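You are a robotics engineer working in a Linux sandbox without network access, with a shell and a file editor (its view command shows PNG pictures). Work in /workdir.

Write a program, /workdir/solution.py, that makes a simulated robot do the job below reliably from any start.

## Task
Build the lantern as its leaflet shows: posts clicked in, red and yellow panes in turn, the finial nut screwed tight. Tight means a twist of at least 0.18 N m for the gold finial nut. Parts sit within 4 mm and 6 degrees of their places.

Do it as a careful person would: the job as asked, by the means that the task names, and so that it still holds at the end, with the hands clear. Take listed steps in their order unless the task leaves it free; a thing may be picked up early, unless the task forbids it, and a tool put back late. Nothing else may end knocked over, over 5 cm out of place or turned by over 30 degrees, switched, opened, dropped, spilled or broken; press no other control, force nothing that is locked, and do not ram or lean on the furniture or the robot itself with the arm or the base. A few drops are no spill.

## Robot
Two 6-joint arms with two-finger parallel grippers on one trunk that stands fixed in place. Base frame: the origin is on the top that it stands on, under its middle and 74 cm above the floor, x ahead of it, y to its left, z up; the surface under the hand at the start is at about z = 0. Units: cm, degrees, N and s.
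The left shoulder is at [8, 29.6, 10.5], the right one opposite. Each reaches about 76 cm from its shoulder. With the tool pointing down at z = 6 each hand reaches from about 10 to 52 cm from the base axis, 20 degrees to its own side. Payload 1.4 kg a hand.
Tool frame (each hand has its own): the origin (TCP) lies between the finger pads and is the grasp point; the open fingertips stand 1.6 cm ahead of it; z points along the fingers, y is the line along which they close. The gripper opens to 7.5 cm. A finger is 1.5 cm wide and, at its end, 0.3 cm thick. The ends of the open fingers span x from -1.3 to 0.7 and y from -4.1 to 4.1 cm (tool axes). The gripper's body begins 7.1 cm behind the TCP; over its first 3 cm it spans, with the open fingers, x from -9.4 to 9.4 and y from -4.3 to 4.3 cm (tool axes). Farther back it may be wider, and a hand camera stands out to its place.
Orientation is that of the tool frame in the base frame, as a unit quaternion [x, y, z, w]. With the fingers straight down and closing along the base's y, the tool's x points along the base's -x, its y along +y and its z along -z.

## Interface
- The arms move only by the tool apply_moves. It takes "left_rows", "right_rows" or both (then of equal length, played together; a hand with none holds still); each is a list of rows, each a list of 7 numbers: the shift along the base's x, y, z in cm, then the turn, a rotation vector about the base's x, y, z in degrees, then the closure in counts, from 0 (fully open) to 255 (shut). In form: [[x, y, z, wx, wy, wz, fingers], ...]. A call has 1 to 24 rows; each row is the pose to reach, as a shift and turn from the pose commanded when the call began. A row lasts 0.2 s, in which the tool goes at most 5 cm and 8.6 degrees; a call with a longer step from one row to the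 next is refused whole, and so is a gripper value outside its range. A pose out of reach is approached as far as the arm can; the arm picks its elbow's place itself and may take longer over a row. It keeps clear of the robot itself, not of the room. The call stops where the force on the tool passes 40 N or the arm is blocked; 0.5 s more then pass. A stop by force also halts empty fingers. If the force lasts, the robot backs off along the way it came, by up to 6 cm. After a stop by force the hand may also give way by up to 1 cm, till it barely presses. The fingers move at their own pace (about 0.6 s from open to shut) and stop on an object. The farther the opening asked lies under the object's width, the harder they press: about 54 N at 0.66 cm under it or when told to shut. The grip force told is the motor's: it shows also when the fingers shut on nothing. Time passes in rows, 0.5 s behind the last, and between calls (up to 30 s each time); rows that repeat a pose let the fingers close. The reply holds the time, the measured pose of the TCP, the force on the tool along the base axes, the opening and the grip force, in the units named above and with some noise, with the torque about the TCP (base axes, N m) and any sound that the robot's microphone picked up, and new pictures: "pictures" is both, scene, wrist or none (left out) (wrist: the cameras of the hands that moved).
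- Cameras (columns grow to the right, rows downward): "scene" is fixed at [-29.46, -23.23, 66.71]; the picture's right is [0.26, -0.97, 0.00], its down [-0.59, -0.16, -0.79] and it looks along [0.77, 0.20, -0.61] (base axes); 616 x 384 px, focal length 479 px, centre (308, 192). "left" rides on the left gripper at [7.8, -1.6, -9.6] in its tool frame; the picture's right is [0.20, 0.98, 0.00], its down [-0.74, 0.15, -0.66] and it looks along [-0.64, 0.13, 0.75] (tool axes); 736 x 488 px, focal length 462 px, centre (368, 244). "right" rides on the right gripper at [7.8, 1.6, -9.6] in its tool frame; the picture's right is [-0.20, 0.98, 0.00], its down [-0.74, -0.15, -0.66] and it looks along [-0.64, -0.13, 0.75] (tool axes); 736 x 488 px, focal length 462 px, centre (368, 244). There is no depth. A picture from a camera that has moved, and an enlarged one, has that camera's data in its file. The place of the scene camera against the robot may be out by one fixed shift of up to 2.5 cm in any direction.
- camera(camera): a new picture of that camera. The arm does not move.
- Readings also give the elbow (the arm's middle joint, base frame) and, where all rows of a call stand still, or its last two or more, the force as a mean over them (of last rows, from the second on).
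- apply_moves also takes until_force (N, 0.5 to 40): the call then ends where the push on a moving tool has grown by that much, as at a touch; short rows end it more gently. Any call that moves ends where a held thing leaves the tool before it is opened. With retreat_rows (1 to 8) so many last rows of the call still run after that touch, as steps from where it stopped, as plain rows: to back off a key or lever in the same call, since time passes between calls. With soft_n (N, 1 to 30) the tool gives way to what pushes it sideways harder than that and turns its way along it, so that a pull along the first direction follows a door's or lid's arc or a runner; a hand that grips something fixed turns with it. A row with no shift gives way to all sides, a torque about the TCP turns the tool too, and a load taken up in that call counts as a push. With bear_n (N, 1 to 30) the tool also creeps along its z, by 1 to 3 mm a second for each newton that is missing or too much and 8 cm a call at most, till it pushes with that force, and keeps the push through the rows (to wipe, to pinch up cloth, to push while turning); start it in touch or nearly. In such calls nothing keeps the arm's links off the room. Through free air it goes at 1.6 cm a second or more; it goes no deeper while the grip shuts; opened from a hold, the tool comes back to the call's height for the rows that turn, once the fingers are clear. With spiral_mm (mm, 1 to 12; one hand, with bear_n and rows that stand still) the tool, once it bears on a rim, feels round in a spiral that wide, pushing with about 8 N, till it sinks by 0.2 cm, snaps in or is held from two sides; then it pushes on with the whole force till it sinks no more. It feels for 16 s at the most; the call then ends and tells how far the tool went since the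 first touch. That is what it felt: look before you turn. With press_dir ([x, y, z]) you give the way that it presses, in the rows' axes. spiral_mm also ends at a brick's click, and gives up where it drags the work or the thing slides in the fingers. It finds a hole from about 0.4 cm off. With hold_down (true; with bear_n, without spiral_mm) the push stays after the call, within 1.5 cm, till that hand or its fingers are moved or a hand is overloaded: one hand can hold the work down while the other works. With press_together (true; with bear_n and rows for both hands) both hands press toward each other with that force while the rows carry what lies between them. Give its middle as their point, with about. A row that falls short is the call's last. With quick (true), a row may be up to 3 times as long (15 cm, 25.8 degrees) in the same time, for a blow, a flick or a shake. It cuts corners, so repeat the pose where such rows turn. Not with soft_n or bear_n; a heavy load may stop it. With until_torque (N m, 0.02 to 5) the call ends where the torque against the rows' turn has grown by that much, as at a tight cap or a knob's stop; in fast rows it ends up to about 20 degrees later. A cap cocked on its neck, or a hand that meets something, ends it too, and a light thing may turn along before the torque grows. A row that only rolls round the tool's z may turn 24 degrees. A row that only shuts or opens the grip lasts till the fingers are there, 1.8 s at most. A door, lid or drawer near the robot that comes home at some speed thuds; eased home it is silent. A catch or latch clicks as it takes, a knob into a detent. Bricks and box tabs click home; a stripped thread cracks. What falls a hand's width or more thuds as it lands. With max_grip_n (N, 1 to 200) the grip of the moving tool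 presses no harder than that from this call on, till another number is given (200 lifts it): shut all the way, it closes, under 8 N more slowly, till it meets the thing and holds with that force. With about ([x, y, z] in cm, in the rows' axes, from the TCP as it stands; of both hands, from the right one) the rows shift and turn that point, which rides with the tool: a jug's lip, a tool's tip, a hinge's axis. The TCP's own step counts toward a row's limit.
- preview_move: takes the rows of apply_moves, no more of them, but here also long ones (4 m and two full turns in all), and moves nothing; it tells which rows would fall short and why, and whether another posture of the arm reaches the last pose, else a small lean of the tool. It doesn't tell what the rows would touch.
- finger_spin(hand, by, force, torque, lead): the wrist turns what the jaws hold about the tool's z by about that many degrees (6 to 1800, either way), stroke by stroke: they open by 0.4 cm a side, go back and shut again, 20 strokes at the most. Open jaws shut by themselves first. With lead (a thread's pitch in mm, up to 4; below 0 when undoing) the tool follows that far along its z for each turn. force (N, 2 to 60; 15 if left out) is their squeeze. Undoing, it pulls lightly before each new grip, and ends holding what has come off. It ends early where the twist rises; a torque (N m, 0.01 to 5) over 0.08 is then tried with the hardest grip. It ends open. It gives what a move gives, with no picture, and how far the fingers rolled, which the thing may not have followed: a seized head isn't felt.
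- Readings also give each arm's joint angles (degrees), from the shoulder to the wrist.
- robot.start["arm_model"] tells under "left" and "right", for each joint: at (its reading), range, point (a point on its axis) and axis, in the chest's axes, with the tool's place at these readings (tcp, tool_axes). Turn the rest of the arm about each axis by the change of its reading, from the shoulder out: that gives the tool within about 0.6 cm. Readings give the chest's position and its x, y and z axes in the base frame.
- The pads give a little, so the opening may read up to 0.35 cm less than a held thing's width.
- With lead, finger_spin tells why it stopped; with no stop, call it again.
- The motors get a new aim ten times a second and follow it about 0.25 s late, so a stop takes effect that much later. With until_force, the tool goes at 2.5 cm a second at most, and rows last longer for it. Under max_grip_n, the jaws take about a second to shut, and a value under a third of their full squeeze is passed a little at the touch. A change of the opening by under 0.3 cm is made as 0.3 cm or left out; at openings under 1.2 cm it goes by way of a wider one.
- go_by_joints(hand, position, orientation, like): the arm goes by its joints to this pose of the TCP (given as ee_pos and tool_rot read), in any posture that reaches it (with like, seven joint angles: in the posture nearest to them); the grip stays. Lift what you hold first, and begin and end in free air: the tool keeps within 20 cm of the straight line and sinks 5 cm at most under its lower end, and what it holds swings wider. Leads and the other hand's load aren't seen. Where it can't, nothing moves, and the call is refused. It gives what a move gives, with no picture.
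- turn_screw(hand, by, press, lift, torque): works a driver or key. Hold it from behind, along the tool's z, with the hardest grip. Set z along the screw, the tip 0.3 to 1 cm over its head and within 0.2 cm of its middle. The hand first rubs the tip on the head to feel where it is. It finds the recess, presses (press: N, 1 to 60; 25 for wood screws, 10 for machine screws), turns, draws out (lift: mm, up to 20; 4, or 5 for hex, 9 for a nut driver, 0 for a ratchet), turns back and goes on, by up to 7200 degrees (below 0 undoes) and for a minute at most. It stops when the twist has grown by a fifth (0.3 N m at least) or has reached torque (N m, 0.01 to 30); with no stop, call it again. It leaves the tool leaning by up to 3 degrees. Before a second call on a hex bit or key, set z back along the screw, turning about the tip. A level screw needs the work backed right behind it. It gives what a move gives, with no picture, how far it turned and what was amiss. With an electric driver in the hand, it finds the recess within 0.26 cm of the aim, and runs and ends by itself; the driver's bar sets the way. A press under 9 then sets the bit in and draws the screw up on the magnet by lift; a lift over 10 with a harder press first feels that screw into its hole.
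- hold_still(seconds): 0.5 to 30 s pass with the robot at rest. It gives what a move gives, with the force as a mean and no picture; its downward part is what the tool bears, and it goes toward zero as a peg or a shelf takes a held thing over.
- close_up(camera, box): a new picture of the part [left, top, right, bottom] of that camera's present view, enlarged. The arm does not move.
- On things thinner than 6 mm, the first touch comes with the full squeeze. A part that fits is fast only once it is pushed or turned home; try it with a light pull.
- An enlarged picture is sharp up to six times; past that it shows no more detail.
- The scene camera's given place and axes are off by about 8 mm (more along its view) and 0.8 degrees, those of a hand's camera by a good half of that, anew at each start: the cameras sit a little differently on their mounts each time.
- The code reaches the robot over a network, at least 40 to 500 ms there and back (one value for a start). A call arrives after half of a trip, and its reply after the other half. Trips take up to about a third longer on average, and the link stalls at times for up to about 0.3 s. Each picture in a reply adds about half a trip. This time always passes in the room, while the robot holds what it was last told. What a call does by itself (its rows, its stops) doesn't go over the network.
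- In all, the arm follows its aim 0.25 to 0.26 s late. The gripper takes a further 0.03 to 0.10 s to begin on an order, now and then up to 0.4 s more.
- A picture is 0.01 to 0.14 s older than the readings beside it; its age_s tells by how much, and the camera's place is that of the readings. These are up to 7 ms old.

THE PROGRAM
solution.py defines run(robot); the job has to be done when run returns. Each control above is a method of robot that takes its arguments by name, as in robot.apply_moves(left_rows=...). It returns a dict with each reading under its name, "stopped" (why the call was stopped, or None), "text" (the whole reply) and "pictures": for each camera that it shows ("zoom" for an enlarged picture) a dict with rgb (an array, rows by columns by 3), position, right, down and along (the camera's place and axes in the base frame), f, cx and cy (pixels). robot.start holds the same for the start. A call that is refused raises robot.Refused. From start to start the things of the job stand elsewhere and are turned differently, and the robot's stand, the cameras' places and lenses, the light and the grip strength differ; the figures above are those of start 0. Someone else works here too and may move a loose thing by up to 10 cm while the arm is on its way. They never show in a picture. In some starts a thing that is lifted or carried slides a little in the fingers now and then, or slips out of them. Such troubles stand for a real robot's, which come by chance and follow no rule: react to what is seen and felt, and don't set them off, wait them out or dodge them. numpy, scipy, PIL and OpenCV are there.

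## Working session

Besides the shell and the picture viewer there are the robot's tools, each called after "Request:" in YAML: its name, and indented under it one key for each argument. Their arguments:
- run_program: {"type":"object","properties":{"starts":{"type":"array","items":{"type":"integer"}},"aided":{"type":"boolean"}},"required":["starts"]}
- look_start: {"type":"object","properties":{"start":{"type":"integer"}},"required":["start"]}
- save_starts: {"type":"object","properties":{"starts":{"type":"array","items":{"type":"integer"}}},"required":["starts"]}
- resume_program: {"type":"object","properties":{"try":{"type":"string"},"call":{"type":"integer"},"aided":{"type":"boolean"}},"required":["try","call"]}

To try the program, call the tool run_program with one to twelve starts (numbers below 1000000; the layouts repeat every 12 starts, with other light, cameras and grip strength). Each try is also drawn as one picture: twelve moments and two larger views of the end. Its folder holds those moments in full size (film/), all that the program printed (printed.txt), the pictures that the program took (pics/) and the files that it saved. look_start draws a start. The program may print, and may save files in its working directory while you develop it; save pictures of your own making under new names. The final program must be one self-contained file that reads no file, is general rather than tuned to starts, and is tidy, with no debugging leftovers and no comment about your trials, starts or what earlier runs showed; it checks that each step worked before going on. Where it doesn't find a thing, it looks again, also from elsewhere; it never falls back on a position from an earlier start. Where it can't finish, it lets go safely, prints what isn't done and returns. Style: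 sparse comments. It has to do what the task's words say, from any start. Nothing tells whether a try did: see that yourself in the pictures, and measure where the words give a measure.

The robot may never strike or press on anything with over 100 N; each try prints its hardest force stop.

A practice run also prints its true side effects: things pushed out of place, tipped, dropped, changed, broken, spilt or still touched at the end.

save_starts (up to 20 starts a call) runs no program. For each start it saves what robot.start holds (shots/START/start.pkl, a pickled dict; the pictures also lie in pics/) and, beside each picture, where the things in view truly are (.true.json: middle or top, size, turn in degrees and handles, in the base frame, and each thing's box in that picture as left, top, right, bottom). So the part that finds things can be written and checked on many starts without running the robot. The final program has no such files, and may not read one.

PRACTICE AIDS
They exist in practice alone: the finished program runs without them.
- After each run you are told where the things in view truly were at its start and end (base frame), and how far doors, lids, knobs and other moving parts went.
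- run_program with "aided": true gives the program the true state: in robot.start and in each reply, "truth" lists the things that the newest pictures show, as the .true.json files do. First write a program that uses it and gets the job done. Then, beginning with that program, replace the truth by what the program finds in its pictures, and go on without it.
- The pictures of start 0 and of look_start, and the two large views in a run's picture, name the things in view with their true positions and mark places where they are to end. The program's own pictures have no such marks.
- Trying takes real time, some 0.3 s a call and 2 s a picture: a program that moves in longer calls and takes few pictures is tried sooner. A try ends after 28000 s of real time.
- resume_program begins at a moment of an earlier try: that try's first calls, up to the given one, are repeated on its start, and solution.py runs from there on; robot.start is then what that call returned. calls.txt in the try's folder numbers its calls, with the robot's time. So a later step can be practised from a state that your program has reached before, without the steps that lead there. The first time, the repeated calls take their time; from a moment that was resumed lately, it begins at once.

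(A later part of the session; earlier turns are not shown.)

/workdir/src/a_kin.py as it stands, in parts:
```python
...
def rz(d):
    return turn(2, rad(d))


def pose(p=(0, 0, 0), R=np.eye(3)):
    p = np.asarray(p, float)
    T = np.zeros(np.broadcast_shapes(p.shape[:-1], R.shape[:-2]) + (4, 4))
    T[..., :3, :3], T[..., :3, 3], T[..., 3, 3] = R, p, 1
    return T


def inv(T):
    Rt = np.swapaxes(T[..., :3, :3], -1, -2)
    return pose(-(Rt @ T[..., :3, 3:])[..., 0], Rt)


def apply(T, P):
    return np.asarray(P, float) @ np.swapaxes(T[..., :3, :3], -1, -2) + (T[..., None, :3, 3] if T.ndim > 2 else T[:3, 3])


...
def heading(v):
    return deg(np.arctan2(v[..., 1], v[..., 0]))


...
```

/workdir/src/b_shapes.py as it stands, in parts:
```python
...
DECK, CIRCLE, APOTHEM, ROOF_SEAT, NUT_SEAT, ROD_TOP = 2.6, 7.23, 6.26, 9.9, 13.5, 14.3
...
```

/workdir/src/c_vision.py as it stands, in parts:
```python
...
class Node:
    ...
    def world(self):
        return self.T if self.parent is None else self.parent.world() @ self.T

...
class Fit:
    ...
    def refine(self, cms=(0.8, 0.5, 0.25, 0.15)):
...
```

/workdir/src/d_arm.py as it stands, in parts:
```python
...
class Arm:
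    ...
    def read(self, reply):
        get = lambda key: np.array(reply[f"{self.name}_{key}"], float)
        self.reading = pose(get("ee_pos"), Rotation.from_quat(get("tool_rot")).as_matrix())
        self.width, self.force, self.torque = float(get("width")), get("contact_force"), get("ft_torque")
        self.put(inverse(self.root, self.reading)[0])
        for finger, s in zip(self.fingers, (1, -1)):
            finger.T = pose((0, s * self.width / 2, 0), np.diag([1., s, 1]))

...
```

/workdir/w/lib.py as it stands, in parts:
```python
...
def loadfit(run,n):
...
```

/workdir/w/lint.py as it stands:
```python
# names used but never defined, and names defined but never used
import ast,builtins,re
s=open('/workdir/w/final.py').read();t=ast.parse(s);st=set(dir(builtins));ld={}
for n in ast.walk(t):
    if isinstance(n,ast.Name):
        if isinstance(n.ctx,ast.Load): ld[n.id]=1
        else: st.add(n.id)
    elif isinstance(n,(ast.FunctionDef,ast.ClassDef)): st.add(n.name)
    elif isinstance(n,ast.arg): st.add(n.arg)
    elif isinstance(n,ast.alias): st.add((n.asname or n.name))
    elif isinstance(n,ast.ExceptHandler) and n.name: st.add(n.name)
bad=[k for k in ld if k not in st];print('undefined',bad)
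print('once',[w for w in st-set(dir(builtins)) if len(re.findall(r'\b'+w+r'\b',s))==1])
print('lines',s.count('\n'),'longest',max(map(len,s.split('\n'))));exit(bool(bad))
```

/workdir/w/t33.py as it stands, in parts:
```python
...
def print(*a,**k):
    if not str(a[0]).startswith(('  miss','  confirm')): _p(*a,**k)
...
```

```bash
cd /workdir; sed -n 598,606p runs/028_start119/calls.txt | cut -c1-420; cat w/x6.py; cat w/aid.py | head -90
```

```text
598 1012.0 s camera
599 1012.5 s close_up
600 1014.2 s apply_moves
601 1015.3 s apply_moves
602 1016.9 s apply_moves
603 1018.4 s apply_moves
604 1019.4 s apply_moves
605 1020.5 s apply_moves
606 1020.9 s camera
class Done(BaseException): pass
_run=run
def run(robot):
    robot=Tap(robot)
    try:
        if 'STATE' in globals():
            job=loads(zlib.decompress(base64.b64decode(STATE)),robot);robot.n=STATE_N
            fresh=globals().get('upgrade');fresh and fresh(job)
            job.build()
        else: _run(robot)
    except Done: pass
    except Exception: traceback.print_exc()
    print('cpu',round(time.process_time()),'calls',robot.n,'pics',robot.pics,'t',robot.last['time'])
def peek(job,tag): pass
def nut_hook(*a): pass

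# ---- development aids (never in the final file)
import pickle,time,traceback
from PIL import Image
LOG=[]
class Tap:
    def __init__(s,r): TAP[:]=[s];s.r=r;s.start=r.start;s.Refused=r.Refused;s.truth=r.start.get('truth');s.last=r.start;s.tag='';s.n=0;s.pics=0
    def __getattr__(s,k):
        f=getattr(s.r,k)
        def g(**kw):
            o=f(**kw);s.n+=1
            if 'time' in o: s.last=o
            if o.get('pictures'):
                s.truth=o.get('truth');s.pics+=1
                if 0: LOG.append(dict(tag=s.tag,n=s.n,pictures={c:dict(p) for c,p in o['pictures'].items()},cam=kw.get('camera'),truth=o.get('truth'),last={a:b for a,b in s.last.items() if a not in('pictures','truth')}))
            return o
        return g
def dump(robot): pickle.dump([dict(robot.start)]+LOG,open('log.pkl','wb'))
KINDS={'lantern base':'base','lantern roof':'roof','lantern post':'post','red lantern pane':'red','yellow lantern pane':'yellow','ring light':'ring','gold finial nut':'nut'}
def true_pose(t):
    k=KINDS[t['name']];c=np.array(t['centre'],float)
    if k=='nut' or t['tilt']>30: 
        R=rz(t["yaw"])@ry(t["tilt"]);return pose(c-R[:,2]*t['size'][2]/2,R)
    return pose([c[0],c[1],t['foot_top_z'][0]],rz(t['yaw']))
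def truth_nodes(things): return [Node(KINDS[t['name']],true_pose(t)) for t in things or [] if t['name'] in KINDS]
def show(a,tag=''):
    r=a.reply;print(f"  [{a.robot.n}] {tag}",a.name,'lag',((a.reading-a.command)[:3,3]*10).round(1),'F',a.force,'tq',a.torque,'w',a.width,[l[:170] for l in r['text'].split('\n') if not l.startswith(('left_','right_','chest','time','stops so')) and 'allow a turn' not in l])
def keep(job,fit):
    V=[v for v,_ in fit.looks];N=list(set(n for t in list(fit.things)+[v.camera for v in V]+list(fit.free)+[t for _,T in fit.looks for t in T] for n in t.chain()));I={n:i for i,n in enumerate(N)};I[None]=None
    pickle.dump(dict(nodes=[(n.kind,n.T,I[n.parent]) for n in N],looks=[(v.key,I[v.camera],[I[t] for t in T]) for v,T in fit.looks],free={I[n]:x for n,x in fit.free.items()},things=[I[t] for t in fit.things],truth=TAP[0].truth),open(f'k{TAP[0].n:04d}.pkl','wb'))
import builtins
def print0(*a,**k):
    if TAP and not getattr(TAP[0],'offline',0):
        with open('dbg.txt','a') as f: builtins.print(*a,file=f)
    else: builtins.print(*a,**k)
_vi=View.__init__
def _view_init(s,p,c):
    _vi(s,p,c);s.key=(np.round(p['position'],2).tolist(),float(p['f']),TAP[0].pics if TAP else 0)
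View.__init__=_view_init;TAP=[]
def draw(fit,view):
    im=(255*(np.clip(view.rgb,0,255)/255)**.8).astype(np.uint8)
    for o,goal,value,reach,noise in getattr(fit,'jobs',[]):
        if o.view is not view: continue
        uv=view.project(o.points())[0];miss=goal-(uv*o.normal).sum(1)[:,None]
        hit=((np.abs(miss)<2.5*noise[:,None])&(value>.25)).any(1)
        for u,h in zip(uv,hit): cv2.circle(im,tuple(np.round(u*8).astype(int)),7,(0,255,0) if h else (0,0,255),-1,cv2.LINE_AA,3)
    return im
def report(job,fit,tag):
    n=TAP[0].n;s=[]
    for k,(view,tg) in enumerate(fit.looks):
        s.append('/'.join('%.2f:%d'%fit.support([t],view) for t in tg if t.parent is None or t.parent.kind=='palm')+' all %.2f:%d'%fit.support(None,view))
        Image.fromarray(draw(fit,view)).save(f'f{n:04d}_{k}_{tag.replace(" ","_")}.jpg',quality=88)
    mv=' '.join(f"{nd.kind}({apart(T0,nd.T)[0]*10:.1f},{apart(T0,nd.T)[1]:.1f})" for nd,(T0,_) in fit.free.items() if nd.parent is None or nd.parent.kind=='palm')
    print(f'  [{n}] {tag}:',' | '.join(s),mv)
def true_of(job,node):
    if node is None: return None
    L=[t for t in TAP[0].truth or [] if KINDS.get(t['name'])==node.kind]
    if not L: return None
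    c=apply(node.world(),[0,0,L[0]['size'][2]/2]);t=min(L,key=lambda t:norm(c-t['centre']));return (np.round(c-t['centre'],1).tolist(),t['centre'],t['yaw'],t['tilt'])
def rough_racks(room):
    for kinds,rack in ((('post',),'post rack'),(('red','yellow'),'pane rack')):
        P=room.of(*kinds);R=P[0].T[:3,:3];X=np.array([p.place for p in P])@R
        c=(X.min(0)+X.max(0))/2;c[2]=0;room.things.append(Node(rack,pose(R@c,R)))
def truth_setup(job,truth):
    room=job.room;room.things=truth_nodes(truth);rough_racks(room);room.widen(room.things);room.floor=0
    for p in room.of('post'): p.attach(room.of('post rack')[0])
    for p in room.of('red','yellow'): p.attach(room.of('pane rack')[0])
    job.base=room.of('base')[0];room.seats=[s for r in room.of('post rack','pane rack') for s in rack_seats(r)]
    for s in room.seats: s.part=min(room.of('post','red','yellow'),key=lambda p:norm(p.place-s.node.place));s.part.rest=s.part.T.copy()
    job.steps=lantern_seats(job.base,room.arms);room.seats+=job.steps
import io,zlib,base64
class Saver(pickle.Pickler):
    def persistent_id(s,o):
        if isinstance(o,type) and globals().get(o.__name__) is o and o.__module__==Trouble.__module__: return ('c',o.__name__)
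        if isinstance(o,Tap): return ('r',0)
        if isinstance(o,Hold): return ('h',[(k,v.index(o)) for k,v in HOLDS.items() if o in v][0])
        if isinstance(o,list):
            for k,v in SHAPE.items():
                if o is v: return ('s',k)
def dumps(o):
    b=io.BytesIO();Saver(b).dump(o);return b.getvalue()
def loads(b,robot=None):
    class L(pickle.Unpickler):
        def persistent_load(s,p): return {'c':lambda k:globals()[k],'r':lambda k:robot,'s':lambda k:SHAPE[k],'h':lambda k:HOLDS[k[0]][k[1]]}[p[0]](p[1])
    return L(io.BytesIO(b)).load()
def checkpoint(job):
    shots,job.survey.shots=job.survey.shots,[];r=TAP[0]
    for a in job.room.arms: a.reply=None
    open(f's{r.n:04d}.pkl','wb').write(dumps(job));job.survey.shots=shots;print(f'CHECKPOINT {r.n} t={r.last["time"]:.0f}')
    STOP[0]-=1
```

```bash
cd /workdir; cat w/lib.py; cat w/t41.py; tail -n +91 w/aid.py | head -40
```

```text
import glob
exec(''.join(open(f).read() for f in sorted(glob.glob('/workdir/src/*.py'))))
exec(open('/workdir/w/dev.py').read());exec(open('/workdir/w/aid.py').read())
np.set_printoptions(suppress=True,precision=2,linewidth=180)
class Fake:
    class Refused(Exception): pass
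    def __init__(s,start): s.start=start
def loadfit(run,n):
    k=pickle.load(open(f'{run}/k{n:04d}.pkl','rb'));P=sorted((f for f in glob.glob(run+'/pics/*.png') if '/000_' not in f),key=lambda f:int(f.split('/')[-1].split('_')[0]))
    N=[Node(kind,T) for kind,T,_ in k['nodes']]
    for nd,(_,_,p) in zip(N,k['nodes']): nd.parent=None if p is None else N[p]
    looks=[]
    for (pos,f,i),c,T in k['looks']:
        p=loadpng(P[i-1]);assert norm(p['position']-pos)<.05,(p['position'],pos)
        looks.append((View(p,N[c]),[N[t] for t in T]))
    return Fit(looks,{N[i]:x for i,x in k['free'].items()},[N[i] for i in k['things']]),k['truth']
def loadjob(run,n):
    job=loads(open(f'{run}/s{n:04d}.pkl','rb').read(),None);job.room.whim=0;return job
def loadshots(job,run,a,b):
    out=[]
    for f in sorted(glob.glob(run+'/pics/*.png'),key=lambda f:int(f.split('/')[-1].split('_')[0])):
        n,name=f.split('/')[-1][:-4].split('_')
        if a<=int(n)<=b and name in HANDS:
            p=loadpng(f);arm=getattr(job.room,name);o=job.room.other(arm)
            for x in (arm,o): x.shift,x.skew,x.width=np.zeros(3),np.eye(3),0
            o.put(o.solve(o.parking())[0]);arm.put(inverse(arm.root,campose(p)@inv(arm.mount))[0]);out.append(Shot(p,arm));out[-1].name=n
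    return out
import sys
exec(open('/workdir/w/lib.py').read())
run=sys.argv[1];out=[]
for n in map(int,sys.argv[2:]):
    fit,truth=loadfit(run,n)
    fit.refine((0.5,0.25,0.15))
    held=[t for t in fit.free if t.parent is not None and t.parent.kind=='palm'][0];hand=held.parent
    base=[t for t in fit.free if t.kind=='base'][0]
    W=held.world();a=heading(apply(inv(base.world()),W[:3,3]));a=round((a-30)/60)*60+30
    S=base.world()@pose(R=rz(a))@pose((APOTHEM,0,1.1),rz(90))
    print(n,'tangent',S[:3,0].round(2),'corners in slot',apply(inv(S)@W,[(-2.53,0,0),(2.53,0,0),(0,0,9)]).round(2).tolist())
    H=inv(S)@hand.world();print('   tcp',H[:3,3].round(2),'x',H[:3,0].round(2),'z',H[:3,2].round(2))
    posts=[t for t in fit.things if t.kind=='post' and norm(t.place-S[:3,3])<5]
    print('   posts',[apply(inv(S)@p.world(),[(0,0,0),(0,0,9)]).round(2).tolist() for p in posts])
    F=[t for t in fit.things if t.kind=='finger' and t.parent is hand]
    rng=np.random.default_rng(0)
    P=np.concatenate([apply(f.world(),rng.dirichlet(np.ones(len(pc.points))*.1,20000)@pc.points) for f in F for pc in f.pieces])
    z0=apply(inv(S)@W,[(0,0,0)])[0,2]
    print('   gap at z',[(z,[round(gap_to(p,P+(0,0,z-z0)).min(),2) for p in posts]) for z in (1.5,1,0.5,0)])
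    if STOP[0]<0: raise Done()
STOP=[999]
def on_cut(a):
    print('  CUT',a.name,a.robot.n,'q',deg(a.q).round(),'tcp',a.hand.place,'cam',a.camera.place,'elbow',a.reply[a.name+'_elbow'],'F',a.force,[l[:200] for l in a.reply['text'].split('\n') if not l.startswith(('left_','right_','chest','time','stops so'))])
def keep_survey(sv):
    if not TAP: return
    shots,sv.shots=sv.shots,[]
    for a in sv.room.arms: a.reply=None
    open(f'v{TAP[0].n:04d}.pkl','wb').write(dumps((sv,[(s.key,s.arm,s.q,s.camera.T,s.other_q) for s in shots])));sv.shots=shots
_si=Shot.__init__
def _shot_init(s,p,arm): _si(s,p,arm);s.other_q=arm.room.other(arm).q
Shot.__init__=_shot_init
def tell_plan(job,seat):
    p=job.plan;print(seat.kind.upper(),'' if p.seat is seat else 'DETOUR',p.seat.node.place.round(1),round(p.score,1),p.arm.name,'lean',angle(p.pick[:3,2],-UP).round(),angle(p.place[:3,2],-UP).round())
np.set_printoptions(suppress=True,precision=2,linewidth=200,legacy='1.25')
```

```bash
cd /workdir; cat src/c_vision.py src/b_shapes.py
```

```text
# ------------------------------------------------------------------ vision

def spread(cm, degrees):
    """Information matrix of a pose with these standard deviations."""
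    return np.diag(1 / np.r_[np.ones(3) * cm, rad(np.ones(3) * degrees)] ** 2)


class Node:
    """A frame with an estimated pose T in its parent, and perhaps a shape."""

    def __init__(self, kind, T, parent=None):
        self.kind, self.T, self.parent = kind, np.array(T, float), parent
        self.pieces, self.rest = SHAPE.get(kind, []), self.T.copy()

    def world(self):
        return self.T if self.parent is None else self.parent.world() @ self.T

    def chain(self):
        return [self] + (self.parent.chain() if self.parent else [])

    def attach(self, parent):
        T = self.world()
        self.parent, self.T = parent, T if parent is None else inv(parent.world()) @ T

    @property
    def place(self):
        return self.world()[:3, 3]

    @property
    def axis(self):
        return self.world()[:3, 2]


def tone(rgb):
    """Brightness, redness and yellowness on a log scale, where a colour cast is only an offset."""
    v = np.log(np.asarray(rgb, np.float32) + 12)
    return np.stack([0.6 * v.mean(-1), v[..., 0] - v[..., 1], 0.7 * (v[..., 1] - v[..., 2])], -1)


def camera_pose(picture):
    axes = np.array([picture["right"], picture["down"], picture["along"]], float).T
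    return pose(picture["position"], Rotation.from_matrix(axes).as_matrix())


class View:
    """A picture and the node of the camera that took it."""

    def __init__(self, picture, camera):
        self.camera, self.f = camera, picture["f"]
        self.centre = np.array([picture["cx"], picture["cy"]]) - 0.5
        self.rgb = cv2.GaussianBlur(np.asarray(picture["rgb"], np.float32), (0, 0), 0.7)
        self.size = np.array(self.rgb.shape[1::-1])
        self.tone, self.open = tone(self.rgb), np.ones(self.rgb.shape[:2], np.float32)

    def project(self, X):
        C = apply(inv(self.camera.world()), X)
        return self.centre + self.f * C[..., :2] / np.maximum(C[..., 2:], 0.1), C

    def rays(self, uv):
        d = np.concatenate([(uv - self.centre) / self.f, np.ones(np.shape(uv)[:-1] + (1,))], -1)
        return unit(d @ self.camera.world()[:3, :3].T)

    def inside(self, uv, margin=3):
        return ((uv > margin) & (uv < self.size - 1 - margin)).all(-1)

    def shows(self, uv, C):
        return self.inside(uv) & (C[..., 2] > 3) & (sample(self.open, uv) > 0.5)


def sample(image, uv):
    uv = np.asarray(uv, np.float32)
    if not uv.size:
        return np.zeros(uv.shape[:-1] + image.shape[2:], np.float32)
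    flat = np.clip(uv.reshape(len(uv), -1, 2), -9, 9999)
    return cv2.remap(image, flat, None, cv2.INTER_LINEAR, borderMode=cv2.BORDER_REPLICATE).reshape(uv.shape[:-1] + image.shape[2:])


def cast(eye, rays, things):
    """For each ray the distance, material and index of the first thing it meets."""
    far = np.where(rays[:, 2] < -0.01, -eye[2] / np.minimum(rays[:, 2], -0.01) + 1.5, 1e3)
    material, who = np.full(len(rays), MATERIAL["table"]), np.full(len(rays), -1)
    for k, thing in enumerate(things):
        T = thing.world()
        o, d = (eye - T[:3, 3]) @ T[:3, :3], rays @ T[:3, :3]
        for piece in thing.pieces:
            to = piece.centre - o
            along = d @ to
            near = np.flatnonzero((to @ to - along ** 2 < piece.radius ** 2) & (along > -piece.radius))
            if not len(near):
                continue
            slope = d[near] @ piece.planes[:, :3].T
            t = -(piece.planes[:, :3] @ o + piece.planes[:, 3]) / np.where(np.abs(slope) < 1e-9, 1e-9, slope)
            enter, leave = np.where(slope < 0, t, -1e9).max(1), np.where(slope >= 0, t, 1e9).min(1)
            met = (enter < leave) & (enter > 0.5)
            enter = enter - 0.5 * piece.mark
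            met &= enter < far[near]
            i = near[met]
            far[i], material[i], who[i] = enter[met], piece.material, k
    return far, material, who


class Outline:
    """Points along the visible outlines of some things in a view, with the contrast expected at each."""

    def __init__(self, view, targets, things, gap=5.0):
        self.view, self.targets = view, targets
        eye = view.camera.place
        rows = []
        for k, thing in enumerate(targets):
            T = thing.world()
            o = (eye - T[:3, 3]) @ T[:3, :3]
            for piece in thing.pieces:
                if piece.quiet:
                    continue
                A, B = piece.points[piece.ends[:, 0]], piece.points[piece.ends[:, 1]]
                rim = np.flatnonzero(((o - A) * piece.n1).sum(1) * ((o - A) * piece.n2).sum(1) < 0)
                A, B = A[rim], B[rim]
                sight = (A + B) / 2 - o
                out = np.cross(B - A, sight)
                length = norm(out, axis=1) / (sight ** 2).sum(1) * view.f
                out = unit(out) * np.sign((out * (piece.n1 + piece.n2)[rim]).sum(1))[:, None]
                count = np.where(length < 1.5, 0, np.clip(np.round(length / gap), 1, 150)).astype(int)
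                e = np.repeat(np.arange(len(rim)), count)
                s = (np.arange(len(e)) - np.repeat(np.cumsum(count) - count, count) + 0.5) / count[e]
                rows.append(np.c_[A[e] + s[:, None] * (B - A)[e], out[e] @ T[:3, :3].T, np.full(len(e), k),
                                  np.full(len(e), piece.material), np.minimum(length[e] / count[e] / gap, 1)])
        rows = np.concatenate(rows)
        self.local, self.who = rows[:, :3], rows[:, 6].astype(int)
        uv, C = view.project(self.points())
        n = unit((rows[:, 3:6] @ view.camera.world()[:3, :3])[:, :2])
        ok = np.flatnonzero(view.shows(uv, C))
        depth, own = norm(C[ok], axis=1), rows[ok, 7].astype(int)
        step = max(1.5, view.f / 600)
        far, material, _ = cast(eye, view.rays(np.concatenate([uv[ok] + s * step * n[ok] for s in (-0.7, 1, 2.5)])), things)
        far, material = far.reshape(3, -1), material.reshape(3, -1)
        contrast = TONE[own] - TONE[material[1]]
        seen = (material[0] == own) & (far[0] > depth - 6) & (far[1] > depth - 0.6) & (material[2] == material[1])
        seen &= (material[1] != MATERIAL["unknown"]) & (norm(contrast, axis=1) > 0.08)
        ok = ok[seen]
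        self.local, self.who, self.normal, self.weight = self.local[ok], self.who[ok], n[ok], rows[ok, 8]
        self.contrast = contrast[seen]
        self.uv, self.depth = uv[ok], C[ok, 2]

    def points(self):
        T = np.array([t.world() for t in self.targets])[self.who]
        return np.einsum("nij,nj->ni", T[:, :3, :3], self.local) + T[:, :3, 3]

    def strength(self, step):
        """How well a step in tone, from outside to inside, matches the expected one: 0 to 1."""
        size = norm(self.contrast, axis=1)[:, None]
        along = np.einsum("nkc,nc->nk", step, self.contrast) / size
        return np.clip(along / (0.45 * size), 0, 1) * np.clip(along / (norm(step, axis=2) + 1e-6), 0, 1) ** 2, along

    def search(self, reach, keep=3):
        """Offsets along the normal of the best few edges near each point, and their strengths."""
        s = np.arange(-reach - 5, reach + 6)
        tangent = self.normal[:, ::-1] * (1, -1)
        at = self.uv[:, None] + s[:, None] * self.normal[:, None]
        rgb = sum(sample(self.view.rgb, at + t * tangent[:, None]) for t in (-1.2, 0, 1.2)) / 3
        shade = tone(rgb)
        value, along = self.strength(shade[:, :-4] - shade[:, 4:])
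        peak = np.zeros_like(value)
        peak[:, 1:-1] = (along[:, 1:-1] >= along[:, :-2]) & (along[:, 1:-1] > along[:, 2:])
        value = (value + 0.02 * np.clip(along, 0, 2)) * peak * self.view.inside(at[:, 2:-2], 1)
        value[:, :3] = value[:, -3:] = 0
        best = np.argsort(-value, 1)[:, :keep]
        value = np.take_along_axis(value, best, 1)
        row = np.arange(len(best))[:, None, None]
        window = rgb[row, np.clip(best[..., None] + 2 + np.arange(-3, 4), 0, len(s) - 1)]
        jump = window[:, :, :2].mean(2) - window[:, :, -2:].mean(2)
        rise = np.einsum("nkwc,nkc->nkw", window[:, :, :-1] - window[:, :, 1:], jump)
        rise = np.clip(rise - 0.3 * rise.max(2, keepdims=True), 0, None) + 1e-6
        return s[best + 2] + rise @ (np.arange(6) - 2.5) / rise.sum(2), np.where(value > 0.15, value, 0)

    def best_shift(self, reach, pick=None):
        """The shift of the picture, up to reach pixels, that fits the outline best."""
        k = max(1, int(reach / 14))
        small = cv2.GaussianBlur(self.view.tone, (0, 0), 0.9 * k)
        s = np.arange(-reach, reach + 1, 1.5 * k)
        shifts = np.stack(np.meshgrid(s, s), -1).reshape(-1, 2)
        at, n = self.uv[:, None] + shifts, 1.8 * k * self.normal[:, None]
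        value = self.strength(sample(small, at - n) - sample(small, at + n))[0]
        score = self.weight @ np.where(self.view.inside(at), value, 0.25) / self.weight.sum()
        i = np.argmax(score - 0.06 * (shifts ** 2).sum(1) / reach ** 2)
        return shifts[i], score[i]


def twist_of(T):
    return np.r_[T[:3, 3], logm(T[:3, :3])]


class Fit:
    """Moves the free nodes till the outlines of the targets lie on the edges in the pictures.

    looks: (view, targets) pairs. free: for each node its expected pose and the information on it.
    """

    def __init__(self, looks, free, things):
        self.looks, self.free, self.things = looks, free, things
        self.nodes = list(free)

    def outlines(self, gap):
        found = [Outline(view, targets, self.things, gap) for view, targets in self.looks if targets]
        return [o for o in found if len(o.uv)]

    def slopes(self, o, normal):
        """Pixel positions, and how their offsets along the normal change with each free node."""
        X = o.points()
        uv, C = o.view.project(X)
        g = np.c_[normal, -(normal * C[:, :2]).sum(1) / C[:, 2]] * (o.view.f / C[:, 2:]) @ o.view.camera.world()[:3, :3].T
        J = np.zeros((len(X), len(self.nodes), 6))
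        cameras = o.view.camera.chain()
        for i, node in enumerate(self.nodes):
            sign = np.array([node in t.chain() for t in o.targets], float)[o.who] - (node in cameras)
            if sign.any():
                T = node.world()
                J[:, i] = sign[:, None] * np.c_[g @ T[:3, :3], np.cross(X - T[:3, 3], g) @ T[:3, :3]]
        return uv, J.reshape(len(X), -1)

    def step(self, terms):
        n = 6 * len(self.nodes)
        H, b = np.zeros((n, n)), np.zeros(n)
        for i, node in enumerate(self.nodes):
            T0, info = self.free[node]
            s = slice(6 * i, 6 * i + 6)
            D = inv(T0) @ node.T
            A = np.eye(6)
            A[:3, :3] = D[:3, :3]
            A[3:, 3:] = expm(logm(D[:3, :3]) / 2)
            H[s, s], b[s] = A.T @ info @ A, -A.T @ info @ twist_of(D)
        for J, miss, w in terms:
            H += J.T @ (J * w[:, None])
            b += J.T @ (w * miss)
        for node, d in zip(self.nodes, np.linalg.solve(H, b).reshape(-1, 6)):
            node.T = node.T @ pose(d[:3], expm(d[3:]))

    def share(self, o):
        """Weights such that a long outline does not count as endless evidence."""
        total = np.bincount(o.who, o.weight, len(o.targets))
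        most = np.array([120 if t.kind == "base" else 40 for t in o.targets])
        return o.weight * np.minimum(1, most / np.maximum(total, 1))[o.who]

    def rough(self, cm):
        """Slides each view's outlines as a whole onto the picture."""
        jobs = [(o, o.uv + o.best_shift(np.clip(cm * o.view.f / np.median(o.depth), 8, 200))[0])
                for o in self.outlines(10.0)]
        for _ in range(3):
            terms = []
            for o, goal in jobs:
                for axis in np.eye(2):
                    uv, J = self.slopes(o, np.tile(axis, (len(goal), 1)))
                    terms.append((J, (goal - uv) @ axis, self.share(o) / (o.view.f / 15) ** 2))
            self.step(terms)
        return self

    def refine(self, cms=(0.8, 0.5, 0.25, 0.15)):
        for cm in cms:
            jobs = []
            for o in self.outlines(7.0 if cm > 0.3 else 5.0):
                scale = o.view.f / o.depth
                reach = int(np.clip(cm * np.median(scale), 4, 60))
                offset, value = o.search(reach)
                jobs.append((o, offset + (o.uv * o.normal).sum(1)[:, None], value, reach, np.hypot(0.5, 0.02 * scale)))
            for shrink in (0.6, 0.4, 0.3, 0.2):
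                terms = []
                for o, goal, value, reach, noise in jobs:
                    uv, J = self.slopes(o, o.normal)
                    miss = goal - (uv * o.normal).sum(1)[:, None]
                    width = np.maximum(shrink * reach, 1.5 * noise)[:, None]
                    like = value / (1 + (miss / width) ** 2) ** 2
                    k = np.argmax(like, 1)[:, None]
                    miss, like = np.take_along_axis(miss, k, 1)[:, 0], np.take_along_axis(like, k, 1)[:, 0]
                    terms.append((J, miss, self.share(o) * like * (1.5 / width[:, 0]) ** 2))
                self.step(terms)
        self.found = {}
        for o, goal, value, reach, noise in jobs:
            miss = goal - (o.view.project(o.points())[0] * o.normal).sum(1)[:, None]
            hit = ((np.abs(miss) < 2.5 * noise[:, None]) & (value > 0.25)).any(1)
            weight = o.weight * np.minimum(norm(o.contrast, axis=1) / 0.3, 1)
            for k, thing in enumerate(o.targets):
                self.found[o.view, thing] = np.array([weight[(o.who == k) & hit].sum(), weight[o.who == k].sum()])
        self.jobs = jobs
        return self

    def best_of(self, *methods):
        """Runs each method from the present poses, and keeps the result that the pictures support best."""
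        start, tried = [node.T for node in self.nodes], []
        for method in methods:
            for node, T in zip(self.nodes, start):
                node.T = T
            method()
            share, length = self.support()
            tried.append((share * length / (length + 8), [node.T for node in self.nodes], self.found, self.jobs))
        _, poses, self.found, self.jobs = max(tried, key=lambda trial: trial[0])
        for node, T in zip(self.nodes, poses):
            node.T = T

    def support(self, things=None, view=None):
        """The share of the outline that lies on edges, and the outline's length in points."""
        hit, total = sum((n for (v, t), n in self.found.items()
                          if (things is None or t in things) and view in (None, v)), np.zeros(2))
        return hit / max(total, 1e-6), total


# ------------------------------------------------------------------ shapes

# Brightness, redness and yellowness of each material against the table's (see tone).
TONES = {
    "table": (0, 0, 0), "wood": (-0.4, 0.28, -0.11), "post": (-0.66, 0.37, -0.05), "hole": (-1.05, 0.42, -0.11), "white": (0.17, -0.12, -0.15),
    "red": (-0.33, 0.9, -0.1), "yellow": (-0.24, 0.14, 0.67), "gold": (-0.27, 0.16, 0.6), "cream": (0.2, -0.09, -0.05),
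    "tan": (0.03, -0.04, -0.005), "grey": (0.03, -0.075, -0.09), "hand": (-0.57, -0.08, -0.13), "unknown": (0, 0, 0)}
MATERIAL = {name: i for i, name in enumerate(TONES)}
TONE = np.array(list(TONES.values()))
DECK, CIRCLE, APOTHEM, ROOF_SEAT, NUT_SEAT, ROD_TOP = 2.6, 7.23, 6.26, 9.9, 13.5, 14.3


class Piece:
    """A convex piece of a thing. Marks lie on a surface; quiet pieces only hide others."""

    def __init__(self, points, material, mark=False, quiet=False):
        self.points = P = np.asarray(points, float)
        self.material, self.mark, self.quiet = MATERIAL[material], mark, quiet or material == "unknown"
        hull = ConvexHull(P)
        self.planes = np.unique(np.round(hull.equations, 4), axis=0)
        face = np.repeat(np.arange(len(hull.simplices)), 3)
        other = hull.neighbors.ravel()
        n1, n2 = hull.equations[face, :3], hull.equations[other, :3]
        keep = (face < other) & ((n1 * n2).sum(1) < 0.99995)
        self.ends = hull.simplices[:, [[1, 2], [0, 2], [0, 1]]].reshape(-1, 2)[keep]
        self.n1, self.n2 = n1[keep], n2[keep]
        self.centre = (P.min(0) + P.max(0)) / 2
        self.radius = norm(P - self.centre, axis=1).max()


def lathe(profile, n=24, at=(0, 0)):
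    a = np.arange(n) * 2 * np.pi / n
    return np.array([(at[0] + r * np.cos(t), at[1] + r * np.sin(t), z) for z, r in profile for t in a])


def block(x, y, z0, z1, at=(0, 0)):
    return np.array([(at[0] + i * x / 2, at[1] + j * y / 2, z) for i in (-1, 1) for j in (-1, 1) for z in (z0, z1)])


def rounded(x, y, r, z0, z1):
    corner = lathe([(z0, r), (z1, r)], 8)
    return np.concatenate([corner + (i * (x / 2 - r), j * (y / 2 - r), 0) for i in (-1, 1) for j in (-1, 1)])


SHAPE = {
    "base": [Piece(lathe([(0.1, 9.4), (0.76, 9.4), (0.82, 9.34)], 6), "wood"),
             Piece(lathe([(0.3, 8.95), (DECK - 0.06, 8.95), (DECK, 8.89)], 6), "wood"),
             Piece(lathe([(DECK, 0.38), (ROD_TOP - 0.15, 0.38), (ROD_TOP, 0.26)], 16), "gold")]
    + [Piece(lathe([(DECK - 0.02, 0.56), (DECK - 0.01, 0.56)], 16, (CIRCLE, 0)) @ rz(a).T, "hole", mark=True)
       for a in range(0, 360, 60)]
    + [Piece(block(0.51, 5.28, DECK - 0.02, DECK - 0.01, (APOTHEM, 0)) @ rz(a).T, "hole", mark=True)
       for a in range(30, 360, 60)],
    "roof": [Piece(lathe([(0, 9.41), (1.1, 9.41)], 6), "wood"),
             Piece(lathe([(1.1, 9.41), (1.4, 3)], 6), "red"),
             Piece(lathe([(1.3, 5.5), (2.7, 1.9)], 6), "red", quiet=True),
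             Piece(lathe([(2.1, 1.9), (3.58, 1.9)]), "red", quiet=True),
             Piece(lathe([(3.58, 1.9), (3.6, 1.9)]), "gold"),
             Piece(lathe([(3.6, 0.5), (3.61, 0.5)], 16), "hole", mark=True)],
    "post": [Piece(lathe(profile, 16), "post") for profile in (
        [(0, 0.3), (0.15, 0.44), (1.2, 0.44)], [(1.2, 0.675), (2.4, 0.675), (2.6, 0.565)],
        [(2.6, 0.565), (2.8, 0.675), (3.05, 0.675), (3.3, 0.605)], [(3.3, 0.605), (6.9, 0.605)],
        [(6.9, 0.605), (7.15, 0.675), (7.4, 0.675), (7.6, 0.565)], [(7.6, 0.565), (7.8, 0.675), (8.9, 0.675), (9, 0.575)])],
    "red": [Piece(block(5.06, 0.39, 0, 9.1), "red")],
    "yellow": [Piece(block(5.06, 0.39, 0, 9.1), "yellow")],
    "ring": [Piece(lathe([(0, 2.1), (1.4, 2.1)]), "grey"), Piece(lathe([(1.4, 2), (4.38, 2)]), "tan"),
             Piece(lathe([(4.38, 2), (4.4, 2)]), "cream"), Piece(lathe([(4.4, 0.5), (4.41, 0.5)], 16), "gold", mark=True)],
    "nut": [Piece(lathe([(0, 1.37), (1.44, 1.37)]), "gold"),
            Piece(lathe([(1.44, 0.58), (1.86, 0.97), (2.42, 1.19), (3, 1.07), (3.7, 0.32)]), "gold")],
    "post rack": [Piece(rounded(12, 19, 0.4, 0.17, 2), "white")],
    "pane rack": [Piece(rounded(16, 19, 0.4, 0.17, 2), "white")],
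    "finger": [Piece([(0.75, -0.08, 1.39), (0.75, 0.17, 1.39), (-0.51, -0.09, 1.38), (-0.51, 0.25, 1.38),
                      (0.79, 0.05, -1.31), (0.79, 0.63, -1.31), (-1.7, 0.4, -1.31)], "hand"),
               Piece([(-0.51, -0.09, 1.38), (0.79, 0.05, -1.31), (0.79, 0.63, -1.31), (-4.39, 0.12, -2.87), (-4.8, 1, -2.87),
                      (0.79, 2.2, -5.09), (0.23, 2.52, -6.77), (0.2, 0.4, -6.77), (-6.2, 0.5, -6.77), (-6.2, 1.8, -6.77)], "hand")],
    "palm": [Piece(points, "unknown") for points in (
        block(10.4, 9, -9.4, -6.7, (-4.3, 0)), block(11, 13, -7.4, -6.4, (-4.4, 0)), block(4, 4, -6.7, -4.9, (-7.8, 0)),
        lathe([(-24, 3.6), (-9, 3.2)], 8, (-4.4, 0)), block(7, 1.2, -12.6, -11.3, (2, 0)))],
    "lens": [Piece(block(3.6, 3.6, -3.4, 0), "unknown")]}
```

```bash
cd /workdir; python3 w/t41.py runs/028_start119 502 516 523 531 539 582 591 599 607 614 658 667 676 685 2>&1 | grep -v "gap at\|posts" | cut -c1-200; python3 w/t41.py runs/028_start119 582 685 | grep "gap at\|posts"; cat > /tmp/c.py <<'E'
exec(open('/workdir/w/lib.py').read())
fit,_=loadfit('/workdir/runs/028_start119',694);fit.refine((0.5,0.25,0.15))
base=[t for t in fit.free if t.kind=='base'][0]
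for t in fit.things:
    if t.kind in('red','yellow') and t.parent is base:
        W=t.world();a=heading(apply(inv(base.world()),W[:3,3]));a=round((a-30)/60)*60+30
        S=base.world()@pose(R=rz(a))@pose((APOTHEM,0,1.1),rz(90));print(t.kind,apply(inv(S)@W,[(-2.53,0,0),(2.53,0,0),(0,0,9)]).round(2).tolist())
E
python3 /tmp/c.py
```

```text
502 tangent [ 0.29 -0.96  0.  ] corners in slot [[-2.72, 0.08, 1.93], [2.33, -0.06, 1.87], [-0.09, -0.04, 10.9]]
   tcp [ 0.3  -0.09 10.02] x [-0.75  0.02 -0.66] z [ 0.66 -0.01 -0.75]
516 tangent [ 0.29 -0.96  0.  ] corners in slot [[-2.86, 0.02, 1.87], [2.2, 0.02, 1.79], [-0.18, 0.03, 10.83]]
   tcp [ 0.36  0.03 10.69] x [-0.7  -0.01 -0.71] z [ 0.71  0.   -0.7 ]
523 tangent [ 0.29 -0.96  0.  ] corners in slot [[-2.5, 0.19, 2.02], [2.56, 0.23, 2.03], [0.01, 0.2, 11.03]]
   tcp [ 0.57  0.2  10.83] x [-0.69 -0.01 -0.73] z [ 0.73  0.01 -0.69]
531 tangent [ 0.29 -0.96  0.  ] corners in slot [[-2.73, -0.19, 2.0], [2.33, -0.16, 1.85], [0.07, -0.2, 10.92]]
   tcp [ 0.75 -0.17 10.83] x [-0.68 -0.01 -0.73] z [ 0.73  0.   -0.68]
539 tangent [ 0.29 -0.96  0.  ] corners in slot [[-2.74, 0.14, 2.01], [2.32, 0.13, 1.91], [-0.02, 0.12, 10.96]]
   tcp [ 0.57  0.13 10.78] x [-0.67 -0.01 -0.75] z [ 0.75 -0.   -0.67]
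582 tangent [ 0.29 -0.96 -0.  ] corners in slot [[-2.52, 0.18, 1.96], [2.54, 0.14, 1.95], [0.02, 0.15, 10.96]]
   tcp [ 0.52  0.13 10.72] x [-0.64  0.   -0.77] z [ 0.77 -0.   -0.64]
591 tangent [ 0.29 -0.96 -0.  ] corners in slot [[-3.06, -0.1, 1.75], [2.0, -0.13, 1.58], [-0.23, -0.1, 10.66]]
   tcp [ 0.41 -0.09 10.41] x [-0.65 -0.   -0.76] z [ 0.76 -0.   -0.65]
599 tangent [ 0.29 -0.96 -0.  ] corners in slot [[-2.39, -0.01, 2.01], [2.67, -0.0, 2.03], [0.12, -0.0, 11.02]]
   tcp [ 0.66 -0.   10.78] x [-0.62 -0.   -0.78] z [ 0.78  0.   -0.62]
607 tangent [ 0.29 -0.96 -0.  ] corners in slot [[-2.74, -0.02, 2.16], [2.32, -0.04, 2.01], [0.06, -0.05, 11.08]]
   tcp [ 0.61 -0.05 10.83] x [-0.62  0.   -0.79] z [ 0.79  0.   -0.62]
614 tangent [ 0.29 -0.96 -0.  ] corners in slot [[-2.69, -0.03, 1.92], [2.37, -0.02, 1.81], [0.03, -0.02, 10.87]]
   tcp [ 0.62 -0.02 10.6 ] x [-0.59  0.   -0.8 ] z [ 0.8   0.   -0.59]
658 tangent [ 0.29 -0.96  0.  ] corners in slot [[-2.82, 0.1, 1.86], [2.24, 0.06, 1.78], [-0.15, 0.13, 10.82]]
   tcp [ 0.46  0.12 10.8 ] x [-0.58 -0.   -0.82] z [ 0.82 -0.01 -0.58]
667 tangent [ 0.29 -0.96  0.  ] corners in slot [[-2.74, -0.07, 2.12], [2.32, -0.07, 1.99], [0.01, -0.04, 11.05]]
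   tcp [ 0.63 -0.04 11.03] x [-0.56 -0.   -0.83] z [ 0.83 -0.   -0.56]
676 tangent [ 0.29 -0.96  0.  ] corners in slot [[-2.77, -0.03, 2.0], [2.29, -0.02, 1.85], [0.03, -0.01, 10.92]]
   tcp [ 0.61 -0.02 10.84] x [-0.55 -0.   -0.84] z [ 0.84  0.   -0.55]
685 tangent [ 0.29 -0.96  0.  ] corners in slot [[-2.93, -0.07, 2.09], [2.13, -0.08, 1.92], [-0.11, -0.1, 11.0]]
   tcp [ 0.53 -0.1  10.91] x [-0.52  0.   -0.85] z [ 0.85  0.   -0.52]
   posts [[[-3.6, 0.0, 0.35], [-3.65, 0.09, 9.35]], [[3.64, 0.03, 0.3], [3.57, 0.09, 9.3]]]
   gap at z [(1.5, [2.19, 1.09]), (1, [1.85, 0.98]), (0.5, [1.54, 0.98]), (0, [1.19, 0.99])]
   posts [[[-3.57, 0.05, 0.35], [-3.62, 0.05, 9.35]], [[3.67, 0.09, 0.29], [3.59, 0.12, 9.29]]]
   gap at z [(1.5, [1.98, 1.24]), (1, [1.6, 1.0]), (0.5, [1.23, 0.94]), (0, [0.84, 0.95])]
yellow [[-2.68, 0.06, 0.05], [2.38, -0.13, 0.05], [-0.13, 0.29, 9.04]]
red [[2.51, 0.06, -0.08], [-2.55, 0.08, -0.05], [0.04, 0.35, 8.93]]
red [[-2.41, -0.16, 0.04], [2.65, -0.22, 0.02], [0.15, -0.44, 9.02]]
red [[2.58, 0.0, 0.09], [-2.48, 0.0, 0.04], [-0.04, 0.01, 9.06]]
```

```bash
cd /workdir; cat w/x.sh w/build.sh w/log.sh; ls w | tr '\n' ' '; grep -l "STATE" w/*.sh w/*.py | head; cat w/x9.py | head -60
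```

```text
#!/bin/bash
# build an experiment: src + aids + given files
cd /workdir; cat src/*.py w/aid.py "$@" > solution.py; python3 -m py_compile solution.py
#!/bin/bash
# the final file: the sources without their debugging lines
cd /workdir; cat src/*.py | grep -v '#D$' > w/final.py; python3 -m py_compile w/final.py && python3 w/lint.py && cp w/final.py solution.py
#!/bin/bash
# short view of a run's log
grep -v "scan\|sighting\|sweep\|^  CUT.*was asked" $1/printed.txt | sed "s/ None//g; s/\[\"stopped in row.*//; s/\['stopped in row.*/STOP/; s/ \[\]$//" | cut -c1-${2:-170}
__pycache__ a.png aid.py b.png base0.py build.sh cal.py dev.py dumpl.py e1.py e2.py e3.py e4.py e5.py ed.py err.pkl exp_base.py f_job_old.py final.py g_x+.png g_x+f.png g_x-.png g_x-s.png g_y+.png g_y+f.png grid.py kin.py layout_table.py layouts.py lib.py lint.py log.sh m0.png m1.png m2.png mont.py o1.txt o2.txt prof.py r.sh rect.py rect2.py route10.pkl route11_0.pkl route11_1.pkl route11_2.pkl route8.pkl route8_0.pkl route8_1.pkl route8_2.pkl route8_3.pkl src_bak5 src_bak6 src_bak7 src_bak8 src_ctx3 state.py t1.py t10.py t11.py t12.py t13.py t14.py t15.py t16.py t17.py t18.py t19.py t2.py t20.py t21.py t22.py t23.py t24.py t25.py t26.py t27.py t28.py t29.py t3.py t30.py t31.py t32.py t33.py t34.py t35.py t36.py t37.py t38.py t39.py t4.py t40.py t41.py t42.py t43.py t44.py t45.py t46.py t5.py t6.py t7.py t8.py t9.py tab.py x.sh x1.py x2.py x3.py x4.py x5.py x6.py x7.py x8.py x9.py w/r.sh
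w/state.py
w/x6.py
_seats=lantern_seats
def lantern_seats(base,arms):
    S=_seats(base,arms);return [S[1],S[7],S[10]]
DONE=set()
_choose=Job.choose
def choose(self,seat):
    if seat.kind not in DONE: return _choose(self,seat)
    of=self.room.of;mine=[p for p in of(seat.kind) if p not in self.keepers]
    self.room.of=lambda *k:mine
    try: return _choose(self,seat)
    finally: del self.room.of
Job.choose=choose
_put=Job.put
def put(self,part,plan):
    if part.kind not in DONE:
        self.keepers=[p for p in self.room.of(part.kind) if p is not part]
        DONE.add(part.kind);arm=plan.arm;P=Planner(self.room,part)
        best=max((P.as_held(arm,plan.hold,Seat(part.kind,None,pose(s+(0,0,3)),[(0,0,1)],poses=pose(R=rz(np.arange(0,360,30))@turn(0,.12)))) for s in P.free_spots(2)),key=lambda p:p.score)
        arm.travel(best.place);print('DROP',part.kind,part.place);arm.jaws(4);arm.held=None;self.room.lose(part)
        self.robot.hold_still(seconds=2);arm.slide(backed(arm.hand.T,4))
        raise Trouble('test drop')
    return _put(self,part,plan)
Job.put=put
```

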